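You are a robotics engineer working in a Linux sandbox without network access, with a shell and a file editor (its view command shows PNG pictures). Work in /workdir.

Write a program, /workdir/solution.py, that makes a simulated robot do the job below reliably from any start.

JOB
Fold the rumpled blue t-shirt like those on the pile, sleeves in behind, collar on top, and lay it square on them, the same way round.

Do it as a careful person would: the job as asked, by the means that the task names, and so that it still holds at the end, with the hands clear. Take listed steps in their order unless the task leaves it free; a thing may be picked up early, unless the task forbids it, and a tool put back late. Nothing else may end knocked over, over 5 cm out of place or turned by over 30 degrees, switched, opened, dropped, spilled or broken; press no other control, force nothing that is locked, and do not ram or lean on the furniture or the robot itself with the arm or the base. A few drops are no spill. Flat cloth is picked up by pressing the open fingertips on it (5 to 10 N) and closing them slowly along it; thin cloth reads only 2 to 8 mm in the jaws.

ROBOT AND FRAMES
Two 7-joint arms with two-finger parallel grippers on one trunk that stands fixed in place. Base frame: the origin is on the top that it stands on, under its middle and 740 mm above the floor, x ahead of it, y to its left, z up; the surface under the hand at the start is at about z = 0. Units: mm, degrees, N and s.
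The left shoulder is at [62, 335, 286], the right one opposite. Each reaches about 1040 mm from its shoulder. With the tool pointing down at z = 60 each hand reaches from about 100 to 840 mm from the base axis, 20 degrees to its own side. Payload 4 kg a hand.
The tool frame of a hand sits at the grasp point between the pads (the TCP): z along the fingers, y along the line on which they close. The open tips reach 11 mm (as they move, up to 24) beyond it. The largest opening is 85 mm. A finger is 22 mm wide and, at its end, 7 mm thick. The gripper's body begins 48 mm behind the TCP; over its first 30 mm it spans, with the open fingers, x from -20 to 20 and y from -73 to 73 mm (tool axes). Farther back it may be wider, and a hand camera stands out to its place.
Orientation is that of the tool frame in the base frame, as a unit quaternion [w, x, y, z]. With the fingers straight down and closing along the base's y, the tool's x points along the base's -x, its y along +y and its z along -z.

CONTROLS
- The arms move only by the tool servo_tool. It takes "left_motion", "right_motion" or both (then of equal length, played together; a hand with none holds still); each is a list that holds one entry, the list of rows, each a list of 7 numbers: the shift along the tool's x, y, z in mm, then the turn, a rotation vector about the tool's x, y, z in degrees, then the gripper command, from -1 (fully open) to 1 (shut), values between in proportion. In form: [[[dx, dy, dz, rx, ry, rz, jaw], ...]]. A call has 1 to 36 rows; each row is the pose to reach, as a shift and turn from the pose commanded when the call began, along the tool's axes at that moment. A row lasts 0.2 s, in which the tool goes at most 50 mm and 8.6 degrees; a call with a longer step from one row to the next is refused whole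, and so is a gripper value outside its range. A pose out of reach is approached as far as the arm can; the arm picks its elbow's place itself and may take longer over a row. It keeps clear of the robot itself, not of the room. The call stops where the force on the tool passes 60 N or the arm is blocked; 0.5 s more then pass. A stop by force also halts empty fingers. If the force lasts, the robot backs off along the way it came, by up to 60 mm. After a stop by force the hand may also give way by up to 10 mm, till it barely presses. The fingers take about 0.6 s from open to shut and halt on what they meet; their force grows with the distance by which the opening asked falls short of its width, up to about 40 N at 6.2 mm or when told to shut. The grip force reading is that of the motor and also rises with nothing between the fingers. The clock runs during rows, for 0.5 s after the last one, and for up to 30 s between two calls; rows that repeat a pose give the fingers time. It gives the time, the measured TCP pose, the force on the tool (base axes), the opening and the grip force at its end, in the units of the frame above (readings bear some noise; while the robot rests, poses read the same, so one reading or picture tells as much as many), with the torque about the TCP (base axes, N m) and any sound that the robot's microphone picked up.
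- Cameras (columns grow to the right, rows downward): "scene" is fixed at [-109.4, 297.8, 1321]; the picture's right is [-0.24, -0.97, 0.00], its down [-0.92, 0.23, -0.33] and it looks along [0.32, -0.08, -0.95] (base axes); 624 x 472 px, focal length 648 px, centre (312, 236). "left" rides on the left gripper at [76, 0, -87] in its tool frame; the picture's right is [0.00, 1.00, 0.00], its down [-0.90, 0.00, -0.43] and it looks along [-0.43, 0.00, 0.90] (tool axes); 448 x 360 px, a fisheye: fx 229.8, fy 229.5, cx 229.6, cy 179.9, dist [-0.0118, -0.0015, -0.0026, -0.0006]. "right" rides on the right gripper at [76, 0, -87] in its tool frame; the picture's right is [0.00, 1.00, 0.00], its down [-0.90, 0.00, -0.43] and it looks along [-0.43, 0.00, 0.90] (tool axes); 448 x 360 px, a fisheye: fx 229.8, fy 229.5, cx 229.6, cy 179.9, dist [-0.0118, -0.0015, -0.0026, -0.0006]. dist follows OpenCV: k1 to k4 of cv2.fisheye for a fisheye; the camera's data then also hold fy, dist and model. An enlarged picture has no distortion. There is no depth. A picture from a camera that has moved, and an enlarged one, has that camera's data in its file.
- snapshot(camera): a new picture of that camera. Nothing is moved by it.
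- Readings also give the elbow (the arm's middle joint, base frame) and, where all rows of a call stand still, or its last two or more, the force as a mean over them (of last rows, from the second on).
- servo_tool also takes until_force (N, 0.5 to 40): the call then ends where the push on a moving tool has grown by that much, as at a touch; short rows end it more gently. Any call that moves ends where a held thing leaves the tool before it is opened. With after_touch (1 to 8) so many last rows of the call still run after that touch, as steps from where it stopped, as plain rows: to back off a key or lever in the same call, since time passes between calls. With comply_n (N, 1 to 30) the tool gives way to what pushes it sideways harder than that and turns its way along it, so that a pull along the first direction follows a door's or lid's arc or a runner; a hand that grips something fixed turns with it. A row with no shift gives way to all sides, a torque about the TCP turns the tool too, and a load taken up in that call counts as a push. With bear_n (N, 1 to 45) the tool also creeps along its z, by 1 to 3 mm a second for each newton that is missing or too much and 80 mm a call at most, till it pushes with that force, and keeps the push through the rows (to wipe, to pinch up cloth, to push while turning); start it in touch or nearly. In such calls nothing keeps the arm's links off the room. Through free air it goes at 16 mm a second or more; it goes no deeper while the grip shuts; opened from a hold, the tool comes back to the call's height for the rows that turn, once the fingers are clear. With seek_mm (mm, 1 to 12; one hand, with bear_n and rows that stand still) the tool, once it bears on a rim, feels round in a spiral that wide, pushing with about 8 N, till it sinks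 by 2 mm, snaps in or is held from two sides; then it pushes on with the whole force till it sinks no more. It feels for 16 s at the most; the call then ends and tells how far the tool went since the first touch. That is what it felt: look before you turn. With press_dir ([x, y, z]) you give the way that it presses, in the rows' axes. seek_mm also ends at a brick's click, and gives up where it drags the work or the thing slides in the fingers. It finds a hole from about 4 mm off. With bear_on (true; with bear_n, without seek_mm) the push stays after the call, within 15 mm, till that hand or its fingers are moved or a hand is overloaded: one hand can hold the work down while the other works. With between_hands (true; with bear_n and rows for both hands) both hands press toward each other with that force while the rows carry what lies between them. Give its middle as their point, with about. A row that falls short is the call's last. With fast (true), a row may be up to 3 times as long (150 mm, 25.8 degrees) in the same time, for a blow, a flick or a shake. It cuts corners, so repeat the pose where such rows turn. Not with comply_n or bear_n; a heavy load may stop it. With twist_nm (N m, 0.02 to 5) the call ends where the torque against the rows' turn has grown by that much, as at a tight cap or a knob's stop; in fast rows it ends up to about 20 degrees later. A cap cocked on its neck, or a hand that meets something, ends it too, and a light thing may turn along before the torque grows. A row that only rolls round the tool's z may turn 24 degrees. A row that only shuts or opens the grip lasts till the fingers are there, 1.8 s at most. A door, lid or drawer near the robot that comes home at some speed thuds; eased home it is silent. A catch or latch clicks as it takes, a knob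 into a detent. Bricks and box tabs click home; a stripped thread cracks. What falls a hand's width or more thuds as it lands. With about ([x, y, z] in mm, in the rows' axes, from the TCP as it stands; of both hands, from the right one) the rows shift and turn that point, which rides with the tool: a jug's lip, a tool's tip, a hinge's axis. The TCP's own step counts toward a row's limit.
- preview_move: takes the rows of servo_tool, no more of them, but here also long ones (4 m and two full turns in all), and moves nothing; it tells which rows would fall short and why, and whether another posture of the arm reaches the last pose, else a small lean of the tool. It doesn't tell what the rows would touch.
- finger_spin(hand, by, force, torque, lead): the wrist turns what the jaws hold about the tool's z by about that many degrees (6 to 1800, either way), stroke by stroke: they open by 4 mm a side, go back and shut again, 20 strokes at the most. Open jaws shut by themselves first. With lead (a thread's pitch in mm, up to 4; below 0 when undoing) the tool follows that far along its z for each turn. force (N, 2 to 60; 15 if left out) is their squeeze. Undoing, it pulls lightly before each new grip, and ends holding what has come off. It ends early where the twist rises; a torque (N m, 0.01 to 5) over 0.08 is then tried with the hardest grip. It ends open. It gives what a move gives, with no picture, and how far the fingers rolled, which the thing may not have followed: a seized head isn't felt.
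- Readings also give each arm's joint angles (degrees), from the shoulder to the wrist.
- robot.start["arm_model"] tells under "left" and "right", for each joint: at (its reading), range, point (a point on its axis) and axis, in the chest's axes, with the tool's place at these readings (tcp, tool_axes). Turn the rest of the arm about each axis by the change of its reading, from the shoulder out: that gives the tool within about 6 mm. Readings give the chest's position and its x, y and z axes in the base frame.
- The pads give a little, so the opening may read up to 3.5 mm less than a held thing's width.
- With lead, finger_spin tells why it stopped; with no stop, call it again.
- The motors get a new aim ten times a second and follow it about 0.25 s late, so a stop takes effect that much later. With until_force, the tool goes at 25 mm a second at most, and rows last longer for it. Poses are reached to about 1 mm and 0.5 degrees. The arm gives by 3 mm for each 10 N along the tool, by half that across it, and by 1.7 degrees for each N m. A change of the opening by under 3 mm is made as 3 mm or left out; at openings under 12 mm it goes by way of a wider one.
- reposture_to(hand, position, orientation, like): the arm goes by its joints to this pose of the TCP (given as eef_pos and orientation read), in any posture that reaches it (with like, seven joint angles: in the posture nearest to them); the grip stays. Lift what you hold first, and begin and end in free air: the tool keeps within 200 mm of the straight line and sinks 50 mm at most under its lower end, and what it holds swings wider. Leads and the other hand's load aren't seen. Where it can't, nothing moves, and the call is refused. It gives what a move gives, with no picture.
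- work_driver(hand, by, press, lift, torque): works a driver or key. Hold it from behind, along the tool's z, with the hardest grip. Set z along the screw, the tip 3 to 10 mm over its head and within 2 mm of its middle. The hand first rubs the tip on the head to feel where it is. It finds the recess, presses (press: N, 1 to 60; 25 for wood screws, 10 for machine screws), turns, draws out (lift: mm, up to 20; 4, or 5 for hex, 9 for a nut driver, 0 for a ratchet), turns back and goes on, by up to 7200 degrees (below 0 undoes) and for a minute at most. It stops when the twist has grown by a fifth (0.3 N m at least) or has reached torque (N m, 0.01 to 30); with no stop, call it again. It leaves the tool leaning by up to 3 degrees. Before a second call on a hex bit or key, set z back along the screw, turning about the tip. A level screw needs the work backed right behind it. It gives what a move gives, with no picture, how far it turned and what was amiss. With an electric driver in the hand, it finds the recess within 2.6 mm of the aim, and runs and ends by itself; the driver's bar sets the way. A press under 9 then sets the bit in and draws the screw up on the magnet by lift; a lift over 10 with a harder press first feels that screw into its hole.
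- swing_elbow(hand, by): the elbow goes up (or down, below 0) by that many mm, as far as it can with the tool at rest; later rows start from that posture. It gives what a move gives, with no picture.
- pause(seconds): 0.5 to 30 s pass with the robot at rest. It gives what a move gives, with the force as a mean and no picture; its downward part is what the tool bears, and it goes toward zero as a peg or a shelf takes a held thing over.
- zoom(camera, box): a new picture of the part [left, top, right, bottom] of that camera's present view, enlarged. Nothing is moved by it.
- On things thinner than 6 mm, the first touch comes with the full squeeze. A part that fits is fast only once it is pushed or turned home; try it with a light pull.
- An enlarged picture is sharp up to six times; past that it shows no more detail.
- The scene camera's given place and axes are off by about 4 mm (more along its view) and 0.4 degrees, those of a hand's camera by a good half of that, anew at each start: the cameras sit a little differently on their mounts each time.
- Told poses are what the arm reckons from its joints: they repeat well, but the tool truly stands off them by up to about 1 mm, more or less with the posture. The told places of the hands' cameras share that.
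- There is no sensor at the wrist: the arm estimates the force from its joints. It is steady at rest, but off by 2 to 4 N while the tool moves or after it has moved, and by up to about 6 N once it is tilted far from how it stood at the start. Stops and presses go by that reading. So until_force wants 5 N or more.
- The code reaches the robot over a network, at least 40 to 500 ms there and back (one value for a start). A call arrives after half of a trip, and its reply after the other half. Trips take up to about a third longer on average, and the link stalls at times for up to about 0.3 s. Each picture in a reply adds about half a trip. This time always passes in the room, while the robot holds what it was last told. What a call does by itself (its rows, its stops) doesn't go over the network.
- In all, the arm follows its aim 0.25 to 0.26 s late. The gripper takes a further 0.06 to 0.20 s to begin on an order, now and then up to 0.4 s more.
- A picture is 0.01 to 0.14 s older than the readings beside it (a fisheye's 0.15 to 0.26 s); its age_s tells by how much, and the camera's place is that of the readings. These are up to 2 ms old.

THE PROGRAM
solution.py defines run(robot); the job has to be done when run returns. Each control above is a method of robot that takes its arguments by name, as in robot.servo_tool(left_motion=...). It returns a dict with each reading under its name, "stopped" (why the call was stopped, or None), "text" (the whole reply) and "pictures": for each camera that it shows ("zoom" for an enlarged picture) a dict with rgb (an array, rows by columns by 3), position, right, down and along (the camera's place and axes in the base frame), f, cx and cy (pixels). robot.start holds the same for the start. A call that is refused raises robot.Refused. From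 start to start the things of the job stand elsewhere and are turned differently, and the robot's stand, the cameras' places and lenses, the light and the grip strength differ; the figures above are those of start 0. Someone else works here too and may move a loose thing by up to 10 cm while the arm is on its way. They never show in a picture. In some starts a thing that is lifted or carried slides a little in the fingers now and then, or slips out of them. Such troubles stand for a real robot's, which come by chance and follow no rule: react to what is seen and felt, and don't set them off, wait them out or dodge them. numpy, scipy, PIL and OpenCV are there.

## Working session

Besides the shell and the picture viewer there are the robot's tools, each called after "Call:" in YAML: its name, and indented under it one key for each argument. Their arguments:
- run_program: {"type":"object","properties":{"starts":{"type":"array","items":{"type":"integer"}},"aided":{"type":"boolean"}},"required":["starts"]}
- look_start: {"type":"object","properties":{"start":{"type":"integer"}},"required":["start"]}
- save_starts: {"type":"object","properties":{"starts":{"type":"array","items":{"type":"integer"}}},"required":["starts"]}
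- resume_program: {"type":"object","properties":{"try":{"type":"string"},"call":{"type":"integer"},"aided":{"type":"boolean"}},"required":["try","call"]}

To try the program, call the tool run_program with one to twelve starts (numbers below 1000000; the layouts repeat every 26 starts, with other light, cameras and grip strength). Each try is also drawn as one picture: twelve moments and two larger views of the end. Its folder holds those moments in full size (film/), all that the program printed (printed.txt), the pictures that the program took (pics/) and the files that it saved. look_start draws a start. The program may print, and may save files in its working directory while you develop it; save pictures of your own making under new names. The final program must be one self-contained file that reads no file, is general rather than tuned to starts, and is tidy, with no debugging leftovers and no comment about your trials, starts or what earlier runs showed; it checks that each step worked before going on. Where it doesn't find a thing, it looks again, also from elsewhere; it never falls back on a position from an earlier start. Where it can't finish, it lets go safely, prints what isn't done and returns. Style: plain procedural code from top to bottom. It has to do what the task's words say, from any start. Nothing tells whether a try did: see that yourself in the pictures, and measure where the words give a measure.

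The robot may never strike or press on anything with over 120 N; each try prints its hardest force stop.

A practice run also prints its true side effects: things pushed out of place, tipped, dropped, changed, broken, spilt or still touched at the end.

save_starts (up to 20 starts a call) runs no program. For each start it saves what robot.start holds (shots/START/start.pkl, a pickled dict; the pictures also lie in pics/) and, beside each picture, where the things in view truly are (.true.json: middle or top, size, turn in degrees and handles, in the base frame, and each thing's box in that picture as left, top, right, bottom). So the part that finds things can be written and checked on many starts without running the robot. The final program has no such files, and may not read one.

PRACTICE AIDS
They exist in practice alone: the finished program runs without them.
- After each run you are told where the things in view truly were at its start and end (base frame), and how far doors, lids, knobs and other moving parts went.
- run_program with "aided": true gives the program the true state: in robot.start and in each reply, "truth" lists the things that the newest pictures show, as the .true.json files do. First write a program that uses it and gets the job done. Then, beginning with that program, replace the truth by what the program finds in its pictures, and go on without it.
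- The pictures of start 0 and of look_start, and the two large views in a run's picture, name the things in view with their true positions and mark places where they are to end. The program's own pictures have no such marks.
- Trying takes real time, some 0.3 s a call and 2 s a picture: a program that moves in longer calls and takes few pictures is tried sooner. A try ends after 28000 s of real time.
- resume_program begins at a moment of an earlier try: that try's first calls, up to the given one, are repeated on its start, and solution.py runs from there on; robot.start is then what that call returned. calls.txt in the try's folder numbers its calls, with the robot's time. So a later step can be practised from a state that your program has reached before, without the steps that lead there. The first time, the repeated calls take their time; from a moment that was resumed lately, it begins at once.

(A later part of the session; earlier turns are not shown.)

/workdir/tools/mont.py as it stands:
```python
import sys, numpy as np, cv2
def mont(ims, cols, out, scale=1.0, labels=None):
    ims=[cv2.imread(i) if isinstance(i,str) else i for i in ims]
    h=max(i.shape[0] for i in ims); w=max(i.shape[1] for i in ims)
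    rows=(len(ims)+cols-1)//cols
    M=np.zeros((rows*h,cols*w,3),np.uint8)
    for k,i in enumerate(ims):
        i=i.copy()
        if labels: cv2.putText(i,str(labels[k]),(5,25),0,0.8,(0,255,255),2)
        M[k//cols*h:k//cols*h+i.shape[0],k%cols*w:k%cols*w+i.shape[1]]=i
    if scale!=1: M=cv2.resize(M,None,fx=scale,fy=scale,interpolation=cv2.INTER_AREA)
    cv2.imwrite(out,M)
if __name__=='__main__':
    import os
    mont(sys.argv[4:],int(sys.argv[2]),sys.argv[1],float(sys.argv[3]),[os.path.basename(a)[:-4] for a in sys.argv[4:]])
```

```bash
cat /tmp/load.txt | tail -30; cd /workdir; ls runs; for d in runs/005*; do echo $d; cut -c1-330 $d/printed.txt; done
```

```text
0.00 0.02 0.00 1/140 1268
0.00 0.02 0.00 1/140 1270
0.00 0.02 0.00 1/140 1272
0.00 0.02 0.00 1/140 1274
0.00 0.02 0.00 1/140 1276
0.00 0.01 0.00 1/140 1278
0.00 0.01 0.00 1/140 1281
0.00 0.01 0.00 2/140 1283
0.00 0.01 0.00 1/140 1285
0.00 0.01 0.00 2/140 1287
0.00 0.00 0.00 1/140 1289
0.00 0.00 0.00 2/140 1291
0.00 0.00 0.00 1/140 1293
0.00 0.00 0.00 2/140 1295
0.00 0.00 0.00 1/140 1297
0.00 0.00 0.00 1/140 1299
0.00 0.00 0.00 1/140 1301
0.00 0.00 0.00 2/140 1303
0.00 0.00 0.00 1/141 1306
0.06 0.02 0.00 2/141 1308
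0.04 0.01 0.00 2/141 1310
0.03 0.01 0.00 1/141 1312
0.02 0.01 0.00 1/141 1314
0.01 0.01 0.00 2/136 1318
0.01 0.01 0.00 1/136 1320
0.01 0.00 0.00 2/135 1341
0.00 0.00 0.00 1/135 1343
0.00 0.00 0.00 1/129 1345
0.00 0.00 0.00 1/129 1347
0.00 0.00 0.00 2/129 1367
002_start1
004_start4
005_start10
005_start17
005_start2
005_start4
runs/005_start10
1 repost left t 7.9 real 8 stop None ('l', [349.9, 250.2, 399.8], [1.0, 0.7, -1.5], 85.1) ('r', [460.4, -571.1, 311.8], [-0.1, 0.0, 0.0], 85.1) []
    truth [{'own_corners': [[361.0, -369.0, 55.0], [334.0, -283.0, 2.0], [362.0, -345.0, 1.0], [223.0, -375.0, 1.0]], 'neck': [310.0, -365.0, 4.0], 'lies_open': 0.13, 'top_z': 133.0}]
    [15.6, -1.8, 0.2, 91.3, 0.2, 90.6, -0.1]
2 repost right t 15.9 real 16 stop None ('l', [350.0, 250.0, 399.9], [0.9, 0.6, -1.4], 85.1) ('r', [349.1, -367.6, 299.9], [-0.3, -1.4, 1.0], 85.1) []
    truth [{'own_corners': [[361.0, -369.0, 55.0], [334.0, -283.0, 2.0], [362.0, -345.0, 1.0], [223.0, -375.0, 1.0]], 'neck': [310.0, -365.0, 4.0], 'lies_open': 0.13, 'top_z': 133.0}]
    [-2.7, -1.1, 4.8, 109.2, 0.1, 72.0, 7.4]
3 snap right t None real 19 stop None ('l', [350.0, 250.0, 399.9], [0.9, 0.6, -1.4], 85.1) ('r', [349.1, -367.6, 299.9], [-0.3, -1.4, 1.0], 85.1) ['right']
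    truth [{'own_corners': [[361.0, -369.0, 55.0], [334.0, -283.0, 2.0], [362.0, -345.0, 1.0], [223.0, -375.0, 1.0]], 'neck': [310.0, -365.0, 4.0], 'lies_open': 0.13, 'top_z': 133.0}]
4 left t 18.9 real 22 stop None ('l', [330.9, 129.9, 450.3], [1.5, -0.5, 2.3], 85.1) ('r', [349.2, -367.7, 299.9], [-0.6, -1.3, 0.8], 85.1) []
    truth [{'own_corners': [[361.0, -369.0, 55.0], [334.0, -283.0, 2.0], [362.0, -345.0, 1.0], [223.0, -375.0, 1.0]], 'neck': [310.0, -365.0, 4.0], 'lies_open': 0.13, 'top_z': 133.0}]
    J [62.4, -34.2, 49.9, 131.0, -51.0, 42.2, 91.4] [-2.7, -1.1, 4.9, 109.1, 0.1, 72.0, 7.4]
5 grab t 24.4 real 105 stop None ('l', [331.0, 130.0, 450.6], [1.5, -0.6, 2.3], 85.1) ('r', [348.9, -368.6, 85.5], [-1.7, 0.7, 0.8], 10.4) []
    truth [{'own_corners': [[364.0, -366.0, 35.0], [334.0, -283.0, 2.0], [363.0, -345.0, 1.0], [223.0, -375.0, 1.0]], 'neck': [310.0, -365.0, 3.0], 'lies_open': 0.13, 'top_z': 122.0}]
6 lift t 28.6 real 244 stop None ('l', [331.0, 130.0, 450.5], [1.6, -0.6, 2.4], 85.1) ('r', [430.0, -259.5, 850.2], [-0.3, 0.5, -3.0], 9.5) []
    truth [{'own_corners': [[483.0, -245.0, 856.0], [427.0, -176.0, 550.0], [526.0, -183.0, 516.0], [514.0, -314.0, 625.0]], 'neck': [555.0, -244.0, 638.0], 'lies_open': 0.09, 'top_z': 938.0}]
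    J [62.2, -34.2, 49.6, 130.9, -50.9, 42.2, 91.2] [1.1, -20.6, -3.1, 64.7, -7.3, 56.1, 4.3]
7 snap left t None real 252 stop None ('l', [331.0, 130.0, 450.5], [1.6, -0.6, 2.4], 85.1) ('r', [430.0, -259.5, 850.2], [-0.3, 0.5, -3.0], 9.5) ['left']
    truth [{'own_corners': [[482.0, -245.0, 857.0], [428.0, -180.0, 549.0], [521.0, -177.0, 517.0], [511.0, -317.0, 626.0]], 'neck': [552.0, -246.0, 638.0], 'lies_open': 0.09, 'top_z': 939.0}]
8 pre t 30.8 real 353 stop None ('l', [361.3, -83.4, 592.9], [1.6, 0.7, 3.2], 85.1) ('r', [430.0, -260.0, 850.2], [-0.2, 0.4, -3.1], 9.5) []
    truth [{'own_corners': [[483.0, -245.0, 856.0], [420.0, -186.0, 549.0], [512.0, -198.0, 513.0], [512.0, -325.0, 627.0]], 'neck': [546.0, -255.0, 636.0], 'lies_open': 0.08, 'top_z': 938.0}]
    J [43.1, -14.3, -7.5, 112.6, -67.2, 4.2, 65.8] [1.7, -20.7, -2.4, 65.1, -7.8, 55.7, 4.8]
9 snap left t None real 359 stop None ('l', [361.3, -83.4, 592.9], [1.6, 0.7, 3.2], 85.1) ('r', [430.0, -260.0, 850.2], [-0.2, 0.4, -3.1], 9.5) ['left']
    truth [{'own_corners': [[483.0, -245.0, 856.0], [420.0, -185.0, 549.0], [513.0, -197.0, 513.0], [512.0, -325.0, 627.0]], 'neck': [546.0, -255.0, 636.0], 'lies_open': 0.08, 'top_z': 938.0}]
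10 grasp t 41.2 real 539 stop None ('l', [435.3, -185.4, 571.6], [1.4, 0.2, 1.6], 3.6) ('r', [429.9, -260.0, 849.9], [-0.3, 0.3, -2.9], 9.5) []
    truth [{'own_corners': [[482.0, -245.0, 856.0], [419.0, -181.0, 550.0], [501.0, -205.0, 513.0], [515.0, -329.0, 628.0]], 'neck': [545.0, -256.0, 636.0], 'lies_open': 0.08, 'top_z': 938.0}]
11 swap t 44.8 real 612 stop None ('l', [431.8, -49.3, 601.1], [1.1, 1.1, -1.4], 3.2) ('r', [430.2, -450.1, 599.8], [0.0, 0.2, 0.0], 84.8) []
    truth [{'own_corners': [[482.0, -65.0, 191.0], [410.0, -42.0, 587.0], [468.0, -35.0, 513.0], [516.0, -154.0, 1.0]], 'neck': [444.0, -50.0, 207.0], 'lies_open': 0.1, 'top_z': 626.0}]
    J [142.3, 16.2, 124.6, 82.1, -37.6, 56.5, 27.6] [8.6, -27.1, 25.8, 97.6, -9.2, 49.9, 23.2]
12 lift t 47.5 real 648 stop None ('l', [472.5, -127.6, 951.0], [2.2, 0.7, 2.1], 3.2) ('r', [430.5, -550.3, 499.9], [-2.0, -0.1, 1.2], 84.8) []
    truth [{'own_corners': [[519.0, -145.0, 547.0], [459.0, -128.0, 928.0], [500.0, -110.0, 880.0], [490.0, -160.0, 303.0]], 'neck': [486.0, -115.0, 575.0], 'lies_open': 0.07, 'top_z': 978.0}]
    J [62.7, 21.3, 71.2, 13.3, -60.2, 62.1, 6.5] [80.5, -59.7, 81.2, 69.4, -5.9, 90.2, 71.4]
13 snap right t None real 652 stop None ('l', [472.5, -127.6, 951.0], [2.2, 0.7, 2.1], 3.2) ('r', [430.5, -550.3, 499.9], [-2.0, -0.1, 1.2], 84.8) ['right']
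    truth [{'own_corners': [[518.0, -141.0, 546.0], [459.0, -128.0, 928.0], [500.0, -110.0, 880.0], [488.0, -156.0, 302.0]], 'neck': [484.0, -112.0, 574.0], 'lies_open': 0.07, 'top_z': 978.0}]
14 snap scene t None real 659 stop None ('l', [472.5, -127.6, 951.0], [2.2, 0.7, 2.1], 3.2) ('r', [430.5, -550.3, 499.9], [-2.0, -0.1, 1.2], 84.8) ['scene']
    truth [{'own_corners': [[516.0, -135.0, 546.0], [459.0, -128.0, 928.0], [500.0, -109.0, 880.0], [484.0, -147.0, 303.0]], 'neck': [482.0, -106.0, 575.0], 'lies_open': 0.07, 'top_z': 978.0}]
15 turn t 50.2 real 721 stop None ('l', [471.7, -126.9, 948.7], [1.4, 0.2, 0.4], 3.2) ('r', [430.5, -550.1, 500.3], [-2.1, -0.1, 1.3], 84.8) []
    truth [{'own_corners': [[510.0, -146.0, 544.0], [459.0, -124.0, 925.0], [501.0, -115.0, 878.0], [476.0, -147.0, 300.0]], 'neck': [485.0, -111.0, 572.0], 'lies_open': 0.07, 'top_z': 976.0}]
   OFF left [ 2.  3. -1.] 36.6 [36.4, 25.1, 64.6, 2.1, -94.9, 67.2, 14.1] "ht_opening: 84.8\nright_grasp_force: 0.1\nright_joint angles: [80.5, -59.6, 81.1, 69.4, -5.9, 90.1, 71.3]\nright_elbow: [11.0, -686.9, 504.2]\nleft joints allow a turn about the tool's z of: [160.0, -190.0]\nchest position: [0.0, 0.2, 285.7]\nchest axes: 
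    J [36.4, 25.1, 64.6, 2.1, -94.9, 67.2, 14.1] [80.5, -59.6, 81.1, 69.4, -5.9, 90.1, 71.3]
16 snap right t None real 724 stop None ('l', [471.7, -126.9, 948.7], [1.4, 0.2, 0.4], 3.2) ('r', [430.5, -550.1, 500.3], [-2.1, -0.1, 1.3], 84.8) ['right']
    truth [{'own_corners': [[510.0, -146.0, 544.0], [459.0, -124.0, 925.0], [501.0, -116.0, 877.0], [475.0, -146.0, 300.0]], 'neck': [484.0, -110.0, 572.0], 'lies_open': 0.07, 'top_z': 976.0}]
17 turn t 52.4 real 772 stop None ('l', [469.9, -127.4, 947.5], [0.7, 1.6, 0.3], 3.2) ('r', [430.5, -550.1, 500.4], [-2.1, 0.0, 1.4], 84.8) []
    truth [{'own_corners': [[513.0, -121.0, 542.0], [457.0, -132.0, 924.0], [496.0, -105.0, 874.0], [480.0, -135.0, 298.0]], 'neck': [471.0, -104.0, 571.0], 'lies_open': 0.07, 'top_z': 974.0}]
   OFF left [-0.  3. -2.] 31.9 [68.0, 25.6, 96.9, 2.3, -58.3, 67.7, -13.9] "ht_opening: 84.8\nright_grasp_force: 0.2\nright_joint angles: [80.5, -59.6, 81.1, 69.4, -5.9, 90.1, 71.3]\nright_elbow: [11.0, -686.9, 504.2]\nleft joints allow a turn about the tool's z of: [180.0, -160.0]\nchest position: [0.0, 0.2, 285.7]\nchest axes:
    J [68.0, 25.6, 96.9, 2.3, -58.3, 67.7, -13.9] [80.5, -59.6, 81.1, 69.4, -5.9, 90.1, 71.3]
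18 snap right t None real 775 stop None ('l', [469.9, -127.4, 947.5], [0.7, 1.6, 0.3], 3.2) ('r', [430.5, -550.1, 500.4], [-2.1, 0.0, 1.4], 84.8) ['right']
    truth [{'own_corners': [[513.0, -123.0, 542.0], [457.0, -132.0, 924.0], [496.0, -106.0, 873.0], [483.0, -140.0, 297.0]], 'neck': [472.0, -103.0, 571.0], 'lies_open': 0.07, 'top_z': 974.0}]
runs/005_start17
1 repost left t 8.1 real 7 stop None ('l', [350.2, 249.3, 400.2], [0.9, -0.7, 0.8], 85.1) ('r', [386.6, -493.9, 375.0], [-0.1, 0.0, -0.1], 85.1) []
    truth [{'own_corners': [[404.0, -360.0, 55.0], [346.0, -291.0, 1.0], [396.0, -337.0, 1.0], [279.0, -418.0, 1.0]], 'neck': [356.0, -376.0, 4.0], 'lies_open': 0.13, 'top_z': 133.0}]
    [19.6, -1.9, 4.1, 91.3, 0.1, 90.6, -0.5]
2 repost right t 16.7 real 17 stop None ('l', [350.3, 249.3, 400.3], [0.8, -0.7, 0.8], 85.1) ('r', [392.5, -363.3, 300.5], [-0.6, -1.0, 1.5], 85.1) []
    truth [{'own_corners': [[404.0, -360.0, 55.0], [346.0, -291.0, 1.0], [396.0, -337.0, 1.0], [279.0, -418.0, 1.0]], 'neck': [356.0, -376.0, 4.0], 'lies_open': 0.13, 'top_z': 133.0}]
    [-4.0, 4.7, 2.1, 102.9, -0.2, 72.5, 5.8]
3 snap right t None real 20 stop None ('l', [350.3, 249.3, 400.3], [0.8, -0.7, 0.8], 85.1) ('r', [392.5, -363.3, 300.5], [-0.6, -1.0, 1.5], 85.1) ['right']
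    truth [{'own_corners': [[404.0, -360.0, 55.0], [346.0, -291.0, 1.0], [396.0, -337.0, 1.0], [279.0, -418.0, 1.0]], 'neck': [356.0, -376.0, 4.0], 'lies_open': 0.13, 'top_z': 133.0}]
4 left t 20.1 real 23 stop None ('l', [329.7, 130.1, 449.5], [-1.4, -2.2, -3.1], 85.1) ('r', [392.4, -363.3, 300.6], [-0.8, -1.2, 1.3], 85.1) []
    truth [{'own_corners': [[404.0, -360.0, 55.0], [346.0, -291.0, 1.0], [396.0, -337.0, 1.0], [279.0, -418.0, 1.0]], 'neck': [356.0, -376.0, 4.0], 'lies_open': 0.13, 'top_z': 133.0}]
    J [64.6, -35.5, 50.2, 130.7, -48.4, 41.0, 89.1] [-3.9, 4.7, 2.1, 102.9, -0.1, 72.5, 5.8]
5 grab t 25.0 real 95 stop None ('l', [329.6, 130.3, 449.7], [-1.6, -1.9, -3.1], 85.1) ('r', [391.4, -362.7, 84.7], [-0.5, -1.3, 2.5], 10.1) []
    truth [{'own_corners': [[409.0, -359.0, 39.0], [346.0, -291.0, 2.0], [396.0, -337.0, 1.0], [279.0, -418.0, 1.0]], 'neck': [356.0, -376.0, 4.0], 'lies_open': 0.13, 'top_z': 124.0}]
6 lift t 29.6 real 197 stop None ('l', [329.7, 130.3, 449.7], [-1.4, -2.1, -3.1], 85.1) ('r', [428.0, -259.9, 849.9], [-0.7, -1.1, -1.1], 9.5) []
    truth [{'own_corners': [[478.0, -260.0, 851.0], [453.0, -159.0, 520.0], [549.0, -208.0, 497.0], [455.0, -335.0, 653.0]], 'neck': [517.0, -321.0, 646.0], 'lies_open': 0.09, 'top_z': 938.0}]
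    J [64.3, -35.5, 49.9, 130.7, -48.3, 41.0, 88.9] [0.1, -20.8, -2.9, 64.8, -8.9, 56.5, 5.3]
7 snap left t None real 220 stop None ('l', [329.7, 130.3, 449.7], [-1.4, -2.1, -3.1], 85.1) ('r', [428.0, -259.9, 849.9], [-0.7, -1.1, -1.1], 9.5) ['left']
    truth [{'own_corners': [[478.0, -260.0, 852.0], [444.0, -174.0, 517.0], [542.0, -228.0, 495.0], [450.0, -341.0, 655.0]], 'neck': [504.0, -325.0, 648.0], 'lies_open': 0.08, 'top_z': 938.0}]
8 pre t 32.2 real 350 stop None ('l', [371.5, -80.6, 558.8], [-4.2, -2.6, -1.8], 85.1) ('r', [428.1, -259.7, 849.4], [-0.8, 0.2, -1.3], 9.5) []
    truth [{'own_corners': [[478.0, -260.0, 851.0], [446.0, -169.0, 517.0], [535.0, -224.0, 494.0], [450.0, -341.0, 654.0]], 'neck': [506.0, -325.0, 647.0], 'lies_open': 0.08, 'top_z': 937.0}]
    J [100.7, -17.9, 34.5, 118.8, -70.0, -16.9, 76.7] [0.4, -21.0, -2.7, 65.4, -9.2, 55.9, 5.5]
9 snap left t None real 364 stop None ('l', [371.5, -80.6, 558.8], [-4.2, -2.6, -1.8], 85.1) ('r', [428.1, -259.7, 849.4], [-0.8, 0.2, -1.3], 9.5) ['left']
    truth [{'own_corners': [[478.0, -260.0, 851.0], [448.0, -169.0, 517.0], [539.0, -223.0, 494.0], [450.0, -341.0, 654.0]], 'neck': [505.0, -323.0, 646.0], 'lies_open': 0.08, 'top_z': 937.0}]
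10 grasp t 50.2 real 630 stop None ('l', [447.6, -179.7, 537.4], [-2.8, -4.4, -1.0], 3.1) ('r', [428.0, -259.6, 849.4], [-1.0, -0.1, -1.5], 9.5) []
    truth [{'own_corners': [[478.0, -260.0, 851.0], [435.0, -173.0, 516.0], [537.0, -227.0, 494.0], [449.0, -341.0, 655.0]], 'neck': [505.0, -325.0, 647.0], 'lies_open': 0.08, 'top_z': 937.0}]
11 swap t 53.7 real 749 stop None ('l', [428.5, -49.6, 599.5], [-1.7, -4.1, -0.1], 2.8) ('r', [429.0, -449.3, 599.7], [-0.4, -1.1, 0.2], 84.8) []
    truth [{'own_corners': [[425.0, -71.0, 183.0], [410.0, -38.0, 586.0], [439.0, 11.0, 84.0], [421.0, -218.0, 6.0]], 'neck': [384.0, -33.0, 3.0], 'lies_open': 0.09, 'top_z': 621.0}]
    J [139.3, 18.0, 124.4, 82.1, -41.1, 58.7, 30.3] [7.5, -27.1, 25.4, 97.9, -10.3, 49.8, 24.3]
12 lift t 57.2 real 791 stop None ('l', [467.9, -129.2, 950.3], [-2.7, -3.3, -1.9], 2.8) ('r', [430.3, -549.4, 499.7], [0.4, 0.1, -0.7], 84.8) []
    truth [{'own_corners': [[466.0, -159.0, 547.0], [458.0, -125.0, 927.0], [450.0, -103.0, 448.0], [460.0, -233.0, 217.0]], 'neck': [502.0, -184.0, 301.0], 'lies_open': 0.08, 'top_z': 970.0}]
    J [64.6, 21.1, 74.2, 14.7, -62.4, 62.3, 7.7] [80.2, -58.6, 82.8, 69.6, -7.4, 90.3, 72.9]
13 snap right t None real 795 stop None ('l', [467.9, -129.2, 950.3], [-2.7, -3.3, -1.9], 2.8) ('r', [430.3, -549.4, 499.7], [0.4, 0.1, -0.7], 84.8) ['right']
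    truth [{'own_corners': [[463.0, -158.0, 548.0], [458.0, -125.0, 927.0], [445.0, -100.0, 449.0], [453.0, -231.0, 217.0]], 'neck': [499.0, -180.0, 301.0], 'lies_open': 0.08, 'top_z': 970.0}]
14 snap scene t None real 799 stop None ('l', [467.9, -129.2, 950.3], [-2.7, -3.3, -1.9], 2.8) ('r', [430.3, -549.4, 499.7], [0.4, 0.1, -0.7], 84.8) ['scene']
    truth [{'own_corners': [[463.0, -159.0, 548.0], [458.0, -125.0, 927.0], [445.0, -102.0, 449.0], [449.0, -236.0, 218.0]], 'neck': [498.0, -181.0, 301.0], 'lies_open': 0.08, 'top_z': 970.0}]
15 turn t 61.4 real 835 stop None ('l', [468.0, -129.3, 947.6], [-2.4, -3.2, -1.6], 2.8) ('r', [430.3, -549.4, 499.7], [0.2, 0.0, -0.7], 84.8) []
    truth [{'own_corners': [[453.0, -162.0, 544.0], [459.0, -123.0, 924.0], [448.0, -102.0, 446.0], [429.0, -236.0, 215.0]], 'neck': [486.0, -190.0, 298.0], 'lies_open': 0.08, 'top_z': 967.0}]
   OFF left [-2.  1. -2.] 36.2 [37.2, 25.0, 65.9, 2.6, -96.0, 67.6, 14.8] "ht_opening: 84.8\nright_grasp_force: 0.0\nright_joint angles: [80.2, -58.6, 82.8, 69.6, -7.4, 90.3, 72.9]\nright_elbow: [10.0, -682.9, 510.1]\nleft joints allow a turn about the tool's z of: [160.0, -190.0]\nchest position: [0.0, 0.1, 285.8]\nchest axes: 
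    J [37.2, 25.0, 65.9, 2.6, -96.0, 67.6, 14.8] [80.2, -58.6, 82.8, 69.6, -7.4, 90.3, 72.9]
16 snap right t None real 838 stop None ('l', [468.0, -129.3, 947.6], [-2.4, -3.2, -1.6], 2.8) ('r', [430.3, -549.4, 499.7], [0.2, 0.0, -0.7], 84.8) ['right']
    truth [{'own_corners': [[454.0, -162.0, 545.0], [459.0, -123.0, 924.0], [449.0, -102.0, 446.0], [428.0, -237.0, 216.0]], 'neck': [486.0, -190.0, 298.0], 'lies_open': 0.08, 'top_z': 967.0}]
17 turn t 64.0 real 859 stop None ('l', [468.0, -128.9, 947.2], [-4.5, -2.3, -1.4], 2.8) ('r', [430.3, -549.4, 499.6], [0.3, 0.2, -0.7], 84.8) []
    truth [{'own_corners': [[473.0, -157.0, 542.0], [458.0, -127.0, 924.0], [447.0, -107.0, 444.0], [489.0, -222.0, 212.0]], 'neck': [516.0, -162.0, 297.0], 'lies_open': 0.08, 'top_z': 967.0}]
< truncated lines 130-136 >
....0], [207.0, -390.0, 1.0]], 'neck': [294.0, -384.0, 4.0], 'lies_open': 0.13, 'top_z': 133.0}]
    [19.3, -2.0, 3.9, 91.4, 0.2, 90.6, -0.3]
2 repost right t 16.2 real 16 stop None ('l', [349.8, 250.0, 400.5], [-0.8, -0.8, 0.7], 85.3) ('r', [332.2, -386.9, 300.0], [-0.6, -1.0, -0.8], 85.3) []
    truth [{'own_corners': [[344.0, -389.0, 55.0], [320.0, -302.0, 2.0], [347.0, -365.0, 1.0], [207.0, -390.0, 1.0]], 'neck': [294.0, -384.0, 4.0], 'lies_open': 0.13, 'top_z': 133.0}]
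    [-8.6, -3.0, 3.3, 110.8, 0.2, 72.2, 11.8]
3 snap right t None real 18 stop None ('l', [349.8, 250.0, 400.5], [-0.8, -0.8, 0.7], 85.3) ('r', [332.2, -386.9, 300.0], [-0.6, -1.0, -0.8], 85.3) ['right']
    truth [{'own_corners': [[344.0, -389.0, 55.0], [320.0, -302.0, 2.0], [347.0, -365.0, 1.0], [207.0, -390.0, 1.0]], 'neck': [294.0, -384.0, 4.0], 'lies_open': 0.13, 'top_z': 133.0}]
4 left t 19.5 real 22 stop None ('l', [330.2, 129.4, 449.3], [-0.6, -0.2, 2.4], 85.3) ('r', [332.2, -386.8, 299.9], [-0.5, -1.0, -0.9], 85.3) []
    truth [{'own_corners': [[344.0, -389.0, 55.0], [320.0, -302.0, 2.0], [347.0, -365.0, 1.0], [207.0, -390.0, 1.0]], 'neck': [294.0, -384.0, 4.0], 'lies_open': 0.13, 'top_z': 133.0}]
    J [64.8, -35.4, 50.6, 130.9, -49.1, 40.9, 90.0] [-8.6, -3.0, 3.3, 110.8, 0.2, 72.2, 11.8]
5 grab t 24.6 real 98 stop None ('l', [330.4, 129.8, 449.6], [-0.5, 0.2, 2.3], 85.3) ('r', [331.2, -387.5, 85.6], [-1.4, -0.9, 1.0], 10.4) []
    truth [{'own_corners': [[347.0, -385.0, 36.0], [320.0, -302.0, 2.0], [347.0, -364.0, 1.0], [206.0, -391.0, 1.0]], 'neck': [294.0, -384.0, 3.0], 'lies_open': 0.13, 'top_z': 122.0}]
6 lift t 29.0 real 194 stop None ('l', [330.5, 129.7, 449.5], [-0.5, 0.2, 2.3], 85.3) ('r', [430.3, -259.8, 849.8], [-1.7, -2.1, -3.4], 9.7) []
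    truth [{'own_corners': [[485.0, -248.0, 855.0], [438.0, -167.0, 547.0], [527.0, -187.0, 494.0], [524.0, -318.0, 623.0]], 'neck': [545.0, -260.0, 616.0], 'lies_open': 0.09, 'top_z': 937.0}]
    J [64.4, -35.3, 50.2, 130.9, -49.1, 40.9, 89.7] [-3.1, -20.6, -3.7, 64.8, -12.1, 56.5, 7.5]
7 snap left t None real 203 stop None ('l', [330.5, 129.7, 449.5], [-0.5, 0.2, 2.3], 85.3) ('r', [430.3, -259.8, 849.8], [-1.7, -2.1, -3.4], 9.7) ['left']
    truth [{'own_corners': [[484.0, -248.0, 856.0], [426.0, -179.0, 546.0], [514.0, -186.0, 494.0], [512.0, -323.0, 624.0]], 'neck': [534.0, -264.0, 615.0], 'lies_open': 0.09, 'top_z': 938.0}]
8 pre t 31.6 real 333 stop None ('l', [358.0, -83.5, 587.6], [-0.8, -0.5, 3.2], 85.3) ('r', [429.3, -259.4, 849.9], [-2.7, -1.0, -4.2], 9.7) []
    truth [{'own_corners': [[484.0, -248.0, 855.0], [427.0, -180.0, 546.0], [512.0, -197.0, 493.0], [516.0, -327.0, 624.0]], 'neck': [534.0, -270.0, 616.0], 'lies_open': 0.08, 'top_z': 937.0}]
    J [52.0, -14.5, -1.3, 114.0, -68.9, 1.2, 68.7] [-3.2, -20.7, -3.8, 64.9, -12.1, 56.5, 7.0]
9 snap left t None real 348 stop None ('l', [358.0, -83.5, 587.6], [-0.8, -0.5, 3.2], 85.3) ('r', [429.3, -259.4, 849.9], [-2.7, -1.0, -4.2], 9.7) ['left']
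    truth [{'own_corners': [[484.0, -248.0, 855.0], [426.0, -178.0, 547.0], [511.0, -196.0, 493.0], [517.0, -326.0, 624.0]], 'neck': [533.0, -269.0, 616.0], 'lies_open': 0.08, 'top_z': 937.0}]
10 grasp t 42.5 real 531 stop None ('l', [431.8, -185.9, 565.8], [-0.6, -0.1, 4.4], 3.2) ('r', [429.2, -259.3, 850.0], [-2.6, 0.2, -3.0], 9.7) []
    truth [{'own_corners': [[484.0, -249.0, 855.0], [432.0, -191.0, 551.0], [508.0, -205.0, 492.0], [519.0, -333.0, 627.0]], 'neck': [534.0, -274.0, 616.0], 'lies_open': 0.08, 'top_z': 938.0}]
11 swap t 46.9 real 598 stop None ('l', [430.8, -49.9, 599.0], [-1.8, -0.4, 1.1], 3.2) ('r', [429.9, -450.0, 599.8], [-1.4, -2.0, -3.1], 85.3) []
    truth [{'own_corners': [[545.0, -36.0, 190.0], [427.0, -51.0, 583.0], [526.0, -15.0, 102.0], [265.0, -68.0, 3.0]], 'neck': [508.0, -28.0, 2.0], 'lies_open': 0.1, 'top_z': 610.0}]
    J [141.1, 17.0, 124.3, 82.4, -39.0, 57.0, 28.9] [4.0, -26.0, 24.2, 97.3, -13.0, 50.8, 26.6]
12 lift t 49.9 real 644 stop None ('l', [472.0, -130.6, 948.8], [-0.9, -0.2, 2.3], 3.2) ('r', [430.0, -550.0, 500.3], [-1.1, -0.1, -1.8], 85.3) []
    truth [{'own_corners': [[489.0, -96.0, 542.0], [474.0, -137.0, 935.0], [505.0, -122.0, 460.0], [411.0, -131.0, 210.0]], 'neck': [554.0, -165.0, 312.0], 'lies_open': 0.09, 'top_z': 972.0}]
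    J [60.7, 21.8, 70.8, 11.5, -61.8, 63.2, 5.9] [79.8, -56.1, 86.8, 69.4, -10.9, 91.0, 75.7]
13 snap right t None real 649 stop None ('l', [472.0, -130.6, 948.8], [-0.9, -0.2, 2.3], 3.2) ('r', [430.0, -550.0, 500.3], [-1.1, -0.1, -1.8], 85.3) ['right']
    truth [{'own_corners': [[492.0, -98.0, 542.0], [474.0, -137.0, 935.0], [504.0, -121.0, 461.0], [418.0, -128.0, 210.0]], 'neck': [558.0, -163.0, 313.0], 'lies_open': 0.08, 'top_z': 972.0}]
14 snap scene t None real 655 stop None ('l', [472.0, -130.6, 948.8], [-0.9, -0.2, 2.3], 3.2) ('r', [430.0, -550.0, 500.3], [-1.1, -0.1, -1.8], 85.3) ['scene']
    truth [{'own_corners': [[493.0, -91.0, 543.0], [474.0, -137.0, 935.0], [503.0, -112.0, 462.0], [426.0, -106.0, 211.0]], 'neck': [560.0, -150.0, 312.0], 'lies_open': 0.08, 'top_z': 972.0}]
15 turn t 52.7 real 723 stop None ('l', [471.3, -129.7, 946.2], [-0.6, -0.5, 2.5], 3.2) ('r', [430.0, -549.9, 500.5], [-1.0, -0.5, -2.0], 85.3) []
    truth [{'own_corners': [[501.0, -97.0, 541.0], [472.0, -137.0, 932.0], [506.0, -122.0, 459.0], [431.0, -98.0, 208.0]], 'neck': [545.0, -175.0, 310.0], 'lies_open': 0.08, 'top_z': 970.0}]
   OFF left [ 1.  0. -4.] 37.5 [37.3, 25.0, 60.5, 2.2, -89.0, 67.2, 13.3] "_opening: 85.3\nright_grasp_force: 0.0\nright_joint angles: [79.8, -56.1, 86.8, 69.5, -10.9, 91.0, 75.7]\nright_elbow: [10.0, -671.9, 525.9]\nleft joints allow a turn about the tool's z of: [160.0, -190.0]\nchest position: [-0.1, 0.1, 285.9]\nchest axes: 
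    J [37.3, 25.0, 60.5, 2.2, -89.0, 67.2, 13.3] [79.8, -56.1, 86.8, 69.5, -10.9, 91.0, 75.7]
16 snap right t None real 732 stop None ('l', [471.3, -129.7, 946.2], [-0.6, -0.5, 2.5], 3.2) ('r', [430.0, -549.9, 500.5], [-1.0, -0.5, -2.0], 85.3) ['right']
    truth [{'own_corners': [[501.0, -101.0, 540.0], [472.0, -137.0, 933.0], [506.0, -125.0, 459.0], [436.0, -104.0, 208.0]], 'neck': [548.0, -178.0, 310.0], 'lies_open': 0.08, 'top_z': 970.0}]
17 turn t 55.4 real 782 stop None ('l', [469.6, -128.5, 946.2], [-1.1, 0.9, 3.3], 3.2) ('r', [429.9, -549.9, 500.5], [-1.1, -0.2, -2.0], 85.3) []
    truth [{'own_corners': [[475.0, -89.0, 540.0], [474.0, -135.0, 932.0], [492.0, -106.0, 459.0], [419.0, -125.0, 208.0]], 'neck': [558.0, -122.0, 310.0], 'lies_open': 0.08, 'top_z': 970.0}]
   OFF left [-0.  2. -4.] 31.5 [68.1, 25.6, 90.1, 2.4, -51.1, 67.5, -14.1] "_opening: 85.3\nright_grasp_force: 0.2\nright_joint angles: [79.8, -56.1, 86.8, 69.5, -10.9, 91.0, 75.7]\nright_elbow: [10.0, -671.9, 525.9]\nleft joints allow a turn about the tool's z of: [190.0, -160.0]\nchest position: [-0.1, 0.1, 285.9]\nchest axes:
    J [68.1, 25.6, 90.1, 2.4, -51.1, 67.5, -14.1] [79.8, -56.1, 86.8, 69.5, -10.9, 91.0, 75.7]
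18 snap right t None real 785 stop None ('l', [469.6, -128.5, 946.2], [-1.1, 0.9, 3.3], 3.2) ('r', [429.9, -549.9, 500.5], [-1.1, -0.2, -2.0], 85.3) ['right']
    truth [{'own_corners': [[476.0, -92.0, 540.0], [474.0, -135.0, 932.0], [490.0, -109.0, 459.0], [419.0, -126.0, 208.0]], 'neck': [556.0, -126.0, 309.0], 'lies_open': 0.08, 'top_z': 969.0}]
runs/005_start4
1 repost left t 7.8 real 7 stop None ('l', [349.5, 249.9, 399.8], [0.4, 0.9, -1.1], 85.3) ('r', [420.2, -467.4, 381.9], [0.0, 0.0, -0.1], 85.3) []
    truth [{'own_corners': [[414.0, -306.0, 55.0], [384.0, -221.0, 2.0], [415.0, -282.0, 1.0], [277.0, -317.0, 1.0]], 'neck': [364.0, -304.0, 4.0], 'lies_open': 0.13, 'top_z': 133.0}]
    [18.2, -2.1, 2.9, 91.6, 0.0, 90.4, -0.2]
2 repost right t 15.9 real 16 stop None ('l', [349.6, 249.8, 399.7], [0.5, 0.8, -1.1], 85.3) ('r', [402.0, -306.4, 299.4], [-1.5, 1.5, 1.6], 85.3) []
    truth [{'own_corners': [[414.0, -306.0, 55.0], [384.0, -221.0, 2.0], [415.0, -282.0, 1.0], [277.0, -317.0, 1.0]], 'neck': [364.0, -304.0, 4.0], 'lies_open': 0.13, 'top_z': 133.0}]
    [6.4, 5.9, 3.2, 101.8, -0.5, 72.4, -3.4]
3 snap right t None real 19 stop None ('l', [349.6, 249.8, 399.7], [0.5, 0.8, -1.1], 85.3) ('r', [402.0, -306.4, 299.4], [-1.5, 1.5, 1.6], 85.3) ['right']
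    truth [{'own_corners': [[414.0, -306.0, 55.0], [384.0, -221.0, 2.0], [415.0, -282.0, 1.0], [277.0, -317.0, 1.0]], 'neck': [364.0, -304.0, 4.0], 'lies_open': 0.13, 'top_z': 133.0}]
4 left t 19.6 real 22 stop None ('l', [330.4, 130.6, 450.1], [-0.9, 0.3, -0.8], 85.3) ('r', [402.0, -306.4, 299.6], [-1.4, 1.5, 1.5], 85.3) []
    truth [{'own_corners': [[414.0, -306.0, 55.0], [384.0, -221.0, 2.0], [415.0, -282.0, 1.0], [277.0, -317.0, 1.0]], 'neck': [364.0, -304.0, 4.0], 'lies_open': 0.13, 'top_z': 133.0}]
    J [55.2, -29.8, 49.0, 130.7, -56.0, 49.0, 97.5] [6.4, 5.8, 3.2, 101.8, -0.5, 72.4, -3.4]
5 grab t 24.8 real 94 stop None ('l', [330.4, 130.5, 449.9], [-1.1, 0.4, -1.1], 85.3) ('r', [401.8, -306.2, 86.5], [-0.2, -0.7, 2.3], 9.9) []
    truth [{'own_corners': [[420.0, -304.0, 36.0], [384.0, -221.0, 2.0], [415.0, -282.0, 1.0], [277.0, -317.0, 1.0]], 'neck': [364.0, -305.0, 3.0], 'lies_open': 0.13, 'top_z': 120.0}]
6 lift t 29.2 real 202 stop None ('l', [330.4, 130.5, 449.9], [-1.0, 0.6, -0.8], 85.3) ('r', [429.1, -257.0, 851.2], [1.6, 2.3, 1.1], 9.2) []
    truth [{'own_corners': [[484.0, -243.0, 861.0], [443.0, -147.0, 553.0], [542.0, -201.0, 516.0], [500.0, -305.0, 622.0]], 'neck': [531.0, -278.0, 638.0], 'lies_open': 0.09, 'top_z': 937.0}]
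    J [55.0, -29.7, 48.7, 130.7, -56.0, 48.9, 97.3] [5.9, -20.5, -2.1, 64.5, -2.9, 56.1, 1.4]
7 snap left t None real 227 stop None ('l', [330.4, 130.5, 449.9], [-1.0, 0.6, -0.8], 85.3) ('r', [429.1, -257.0, 851.2], [1.6, 2.3, 1.1], 9.2) ['left']
    truth [{'own_corners': [[484.0, -243.0, 861.0], [430.0, -157.0, 552.0], [535.0, -212.0, 514.0], [500.0, -311.0, 623.0]], 'neck': [532.0, -281.0, 638.0], 'lies_open': 0.09, 'top_z': 937.0}]
8 pre t 33.0 real 386 stop None ('l', [459.2, -122.8, 555.9], [-1.3, 1.1, 0.6], 85.3) ('r', [428.9, -257.3, 850.2], [1.0, 2.3, 1.2], 9.2) []
    truth [{'own_corners': [[484.0, -243.0, 860.0], [446.0, -159.0, 548.0], [538.0, -209.0, 513.0], [501.0, -311.0, 622.0]], 'neck': [532.0, -281.0, 638.0], 'lies_open': 0.09, 'top_z': 936.0}]
    J [40.7, 0.2, -7.2, 107.7, -171.7, 7.8, 172.0] [6.4, -20.8, -1.5, 65.3, -3.3, 55.5, 2.0]
9 snap left t None real 395 stop None ('l', [459.2, -122.8, 555.9], [-1.3, 1.1, 0.6], 85.3) ('r', [428.9, -257.3, 850.2], [1.0, 2.3, 1.2], 9.2) ['left']
    truth [{'own_corners': [[484.0, -243.0, 860.0], [445.0, -159.0, 548.0], [537.0, -208.0, 513.0], [501.0, -311.0, 622.0]], 'neck': [532.0, -281.0, 638.0], 'lies_open': 0.09, 'top_z': 936.0}]
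10 grasp t 46.7 real 579 stop None ('l', [541.4, -217.9, 532.9], [-1.7, 0.4, -0.5], 2.4) ('r', [428.9, -257.3, 850.2], [1.2, 2.4, 1.1], 9.2) []
    truth [{'own_corners': [[484.0, -243.0, 860.0], [508.0, -194.0, 560.0], [542.0, -217.0, 509.0], [498.0, -324.0, 625.0]], 'neck': [532.0, -293.0, 639.0], 'lies_open': 0.08, 'top_z': 936.0}]
11 swap t 53.5 real 757 stop None ('l', [431.5, -50.0, 598.7], [1.9, 0.2, -1.5], 2.4) ('r', [430.0, -448.1, 601.4], [1.0, 1.2, 1.7], 85.3) []
    truth [{'own_corners': [[414.0, -119.0, 11.0], [503.0, -48.0, 100.0], [425.0, -42.0, 576.0], [458.0, -38.0, 1.0]], 'neck': [537.0, -100.0, 285.0], 'lies_open': 0.08, 'top_z': 630.0}]
    J [124.7, 26.6, 125.5, 82.2, -57.3, 68.6, 39.1] [12.5, -27.9, 26.2, 97.3, -4.4, 49.9, 18.8]
12 lift t 57.2 real 801 stop None ('l', [471.7, -130.3, 949.6], [-1.8, 0.8, -0.8], 2.4) ('r', [431.2, -548.9, 501.7], [3.0, 1.6, 2.0], 85.3) []
    truth [{'own_corners': [[425.0, -199.0, 228.0], [519.0, -61.0, 457.0], [475.0, -132.0, 926.0], [454.0, -115.0, 317.0]], 'neck': [592.0, -131.0, 656.0], 'lies_open': 0.07, 'top_z': 975.0}]
    J [63.0, 23.1, 89.2, 12.0, -77.9, 64.8, 6.3] [81.4, -61.8, 76.6, 69.1, -1.5, 90.0, 68.0]
13 snap right t None real 806 stop None ('l', [471.7, -130.3, 949.6], [-1.8, 0.8, -0.8], 2.4) ('r', [431.2, -548.9, 501.7], [3.0, 1.6, 2.0], 85.3) ['right']
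    truth [{'own_corners': [[424.0, -200.0, 228.0], [523.0, -67.0, 457.0], [475.0, -132.0, 926.0], [457.0, -116.0, 317.0]], 'neck': [593.0, -133.0, 657.0], 'lies_open': 0.07, 'top_z': 975.0}]
14 snap scene t None real 812 stop None ('l', [471.7, -130.3, 949.6], [-1.8, 0.8, -0.8], 2.4) ('r', [431.2, -548.9, 501.7], [3.0, 1.6, 2.0], 85.3) ['scene']
    truth [{'own_corners': [[428.0, -207.0, 228.0], [526.0, -72.0, 456.0], [475.0, -132.0, 925.0], [461.0, -122.0, 317.0]], 'neck': [594.0, -135.0, 657.0], 'lies_open': 0.07, 'top_z': 975.0}]
15 turn t 60.4 real 838 stop None ('l', [471.0, -131.0, 948.1], [-2.0, 0.8, -0.9], 2.4) ('r', [431.2, -548.9, 501.6], [2.9, 1.5, 2.0], 85.3) []
    truth [{'own_corners': [[415.0, -193.0, 226.0], [535.0, -83.0, 454.0], [474.0, -134.0, 924.0], [461.0, -116.0, 315.0]], 'neck': [590.0, -160.0, 655.0], 'lies_open': 0.07, 'top_z': 973.0}]
   OFF left [ 1. -1. -2.] 40.4 [41.3, 24.6, 78.5, 2.4, -99.5, 67.1, 10.9] "t_opening: 85.3\nright_grasp_force: 0.0\nright_joint angles: [81.4, -61.8, 76.6, 69.1, -1.5, 90.0, 68.0]\nright_elbow: [15.0, -695.1, 489.9]\nleft joints allow a turn about the tool's z of: [160.0, -190.0]\nchest position: [0.1, -0.1, 285.8]\nchest axes: 
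    J [41.3, 24.6, 78.5, 2.4, -99.5, 67.1, 10.9] [81.4, -61.8, 76.6, 69.1, -1.5, 90.0, 68.0]
16 snap right t None real 842 stop None ('l', [471.0, -131.0, 948.1], [-2.0, 0.8, -0.9], 2.4) ('r', [431.2, -548.9, 501.6], [2.9, 1.5, 2.0], 85.3) ['right']
    truth [{'own_corners': [[416.0, -199.0, 226.0], [528.0, -75.0, 454.0], [474.0, -134.0, 924.0], [458.0, -119.0, 315.0]], 'neck': [589.0, -156.0, 655.0], 'lies_open': 0.07, 'top_z': 973.0}]
17 turn t 62.9 real 866 stop None ('l', [470.3, -129.4, 947.1], [-1.1, -0.4, 0.9], 2.4) ('r', [431.2, -548.9, 501.7], [2.7, 1.7, 2.0], 85.3) []
    truth [{'own_corners': [[453.0, -214.0, 224.0], [493.0, -53.0, 452.0], [475.0, -131.0, 923.0], [454.0, -123.0, 314.0]], 'neck': [587.0, -99.0, 653.0], 'lies_open': 0.07, 'top_z': 972.0}]
   OFF left [ 0.  1. -3.] 33.5 [67.0, 25.5, 104.0, 2.4, -68.6, 67.7, -12.8] "t_opening: 85.3\nright_grasp_force: 0.0\nright_joint angles: [81.4, -61.8, 76.6, 69.1, -1.5, 90.0, 68.0]\nright_elbow: [15.0, -695.1, 489.9]\nleft joints allow a turn about the tool's z of: [180.0, -160.0]\nchest position: [0.1, -0.1, 285.8]\nchest axes
    J [67.0, 25.5, 104.0, 2.4, -68.6, 67.7, -12.8] [81.4, -61.8, 76.6, 69.1, -1.5, 90.0, 68.0]
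18 snap right t None real 870 stop None ('l', [470.3, -129.4, 947.1], [-1.1, -0.4, 0.9], 2.4) ('r', [431.2, -548.9, 501.7], [2.7, 1.7, 2.0], 85.3) ['right']
    truth [{'own_corners': [[453.0, -217.0, 225.0], [484.0, -51.0, 453.0], [474.0, -131.0, 923.0], [450.0, -125.0, 314.0]], 'neck': [583.0, -92.0, 653.0], 'lies_open': 0.08, 'top_z': 972.0}]
```

```bash
cd /workdir; ls runs/005_start4/pics | grep png | tr '\n' ' '; python3 -c "
import sys,glob; sys.path.insert(0,'tools')
from mont import mont
fs=[]
for s in (4,10,17,2):
    f=sorted(glob.glob(f'runs/005_start{s}/pics/*.png'))[3:]
    f=[x for x in f if 'scene' not in x]
    fs+= [f[1],f[3],f[4],f[5]]
mont(fs,4,'view/a.png',1,[x[9:-4].replace('/pics/',' ') for x in fs])
"
```

```text
000_left.png 000_right.png 000_scene.png 005_right.png 010_left.png 013_left.png 019_right.png 020_scene.png 022_right.png 024_right.png 
```

View /workdir/view/a.png

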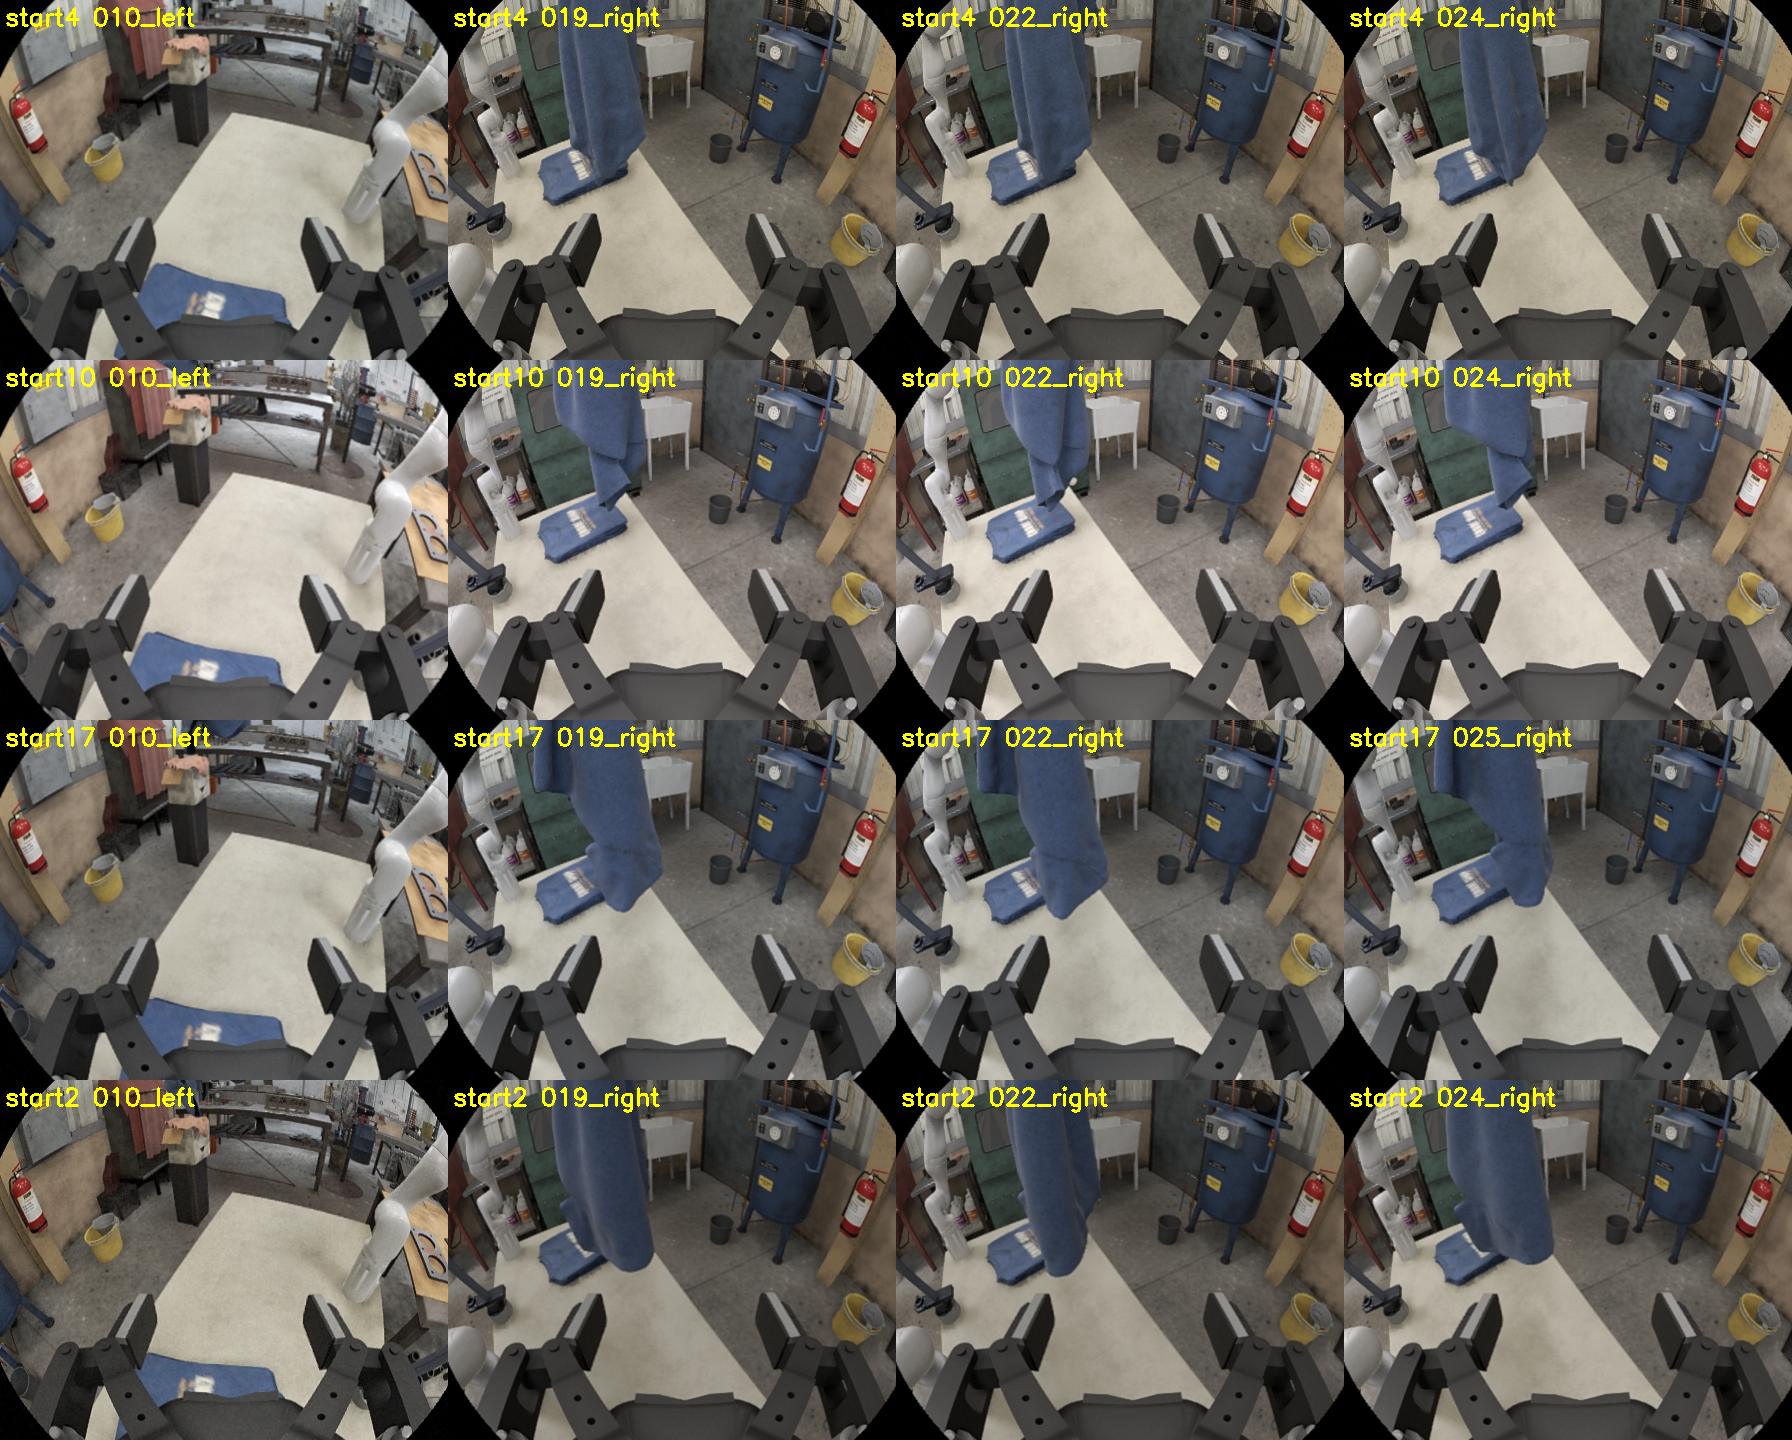

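Call:
save_starts:
  starts: [28,30,36,43,54,56,62,69]

```text
shots/28: start.pkl, pics/000_scene.true.json, pics/000_right.true.json, pics/000_left.true.json
shots/30: start.pkl, pics/000_scene.true.json, pics/000_right.true.json, pics/000_left.true.json
shots/36: start.pkl, pics/000_scene.true.json, pics/000_right.true.json, pics/000_left.true.json
shots/43: start.pkl, pics/000_scene.true.json, pics/000_right.true.json, pics/000_left.true.json
shots/54: start.pkl, pics/000_scene.true.json, pics/000_right.true.json, pics/000_left.true.json
shots/56: start.pkl, pics/000_scene.true.json, pics/000_right.true.json, pics/000_left.true.json
shots/62: start.pkl, pics/000_scene.true.json, pics/000_right.true.json, pics/000_left.true.json
shots/69: start.pkl, pics/000_scene.true.json, pics/000_right.true.json, pics/000_left.true.json
```

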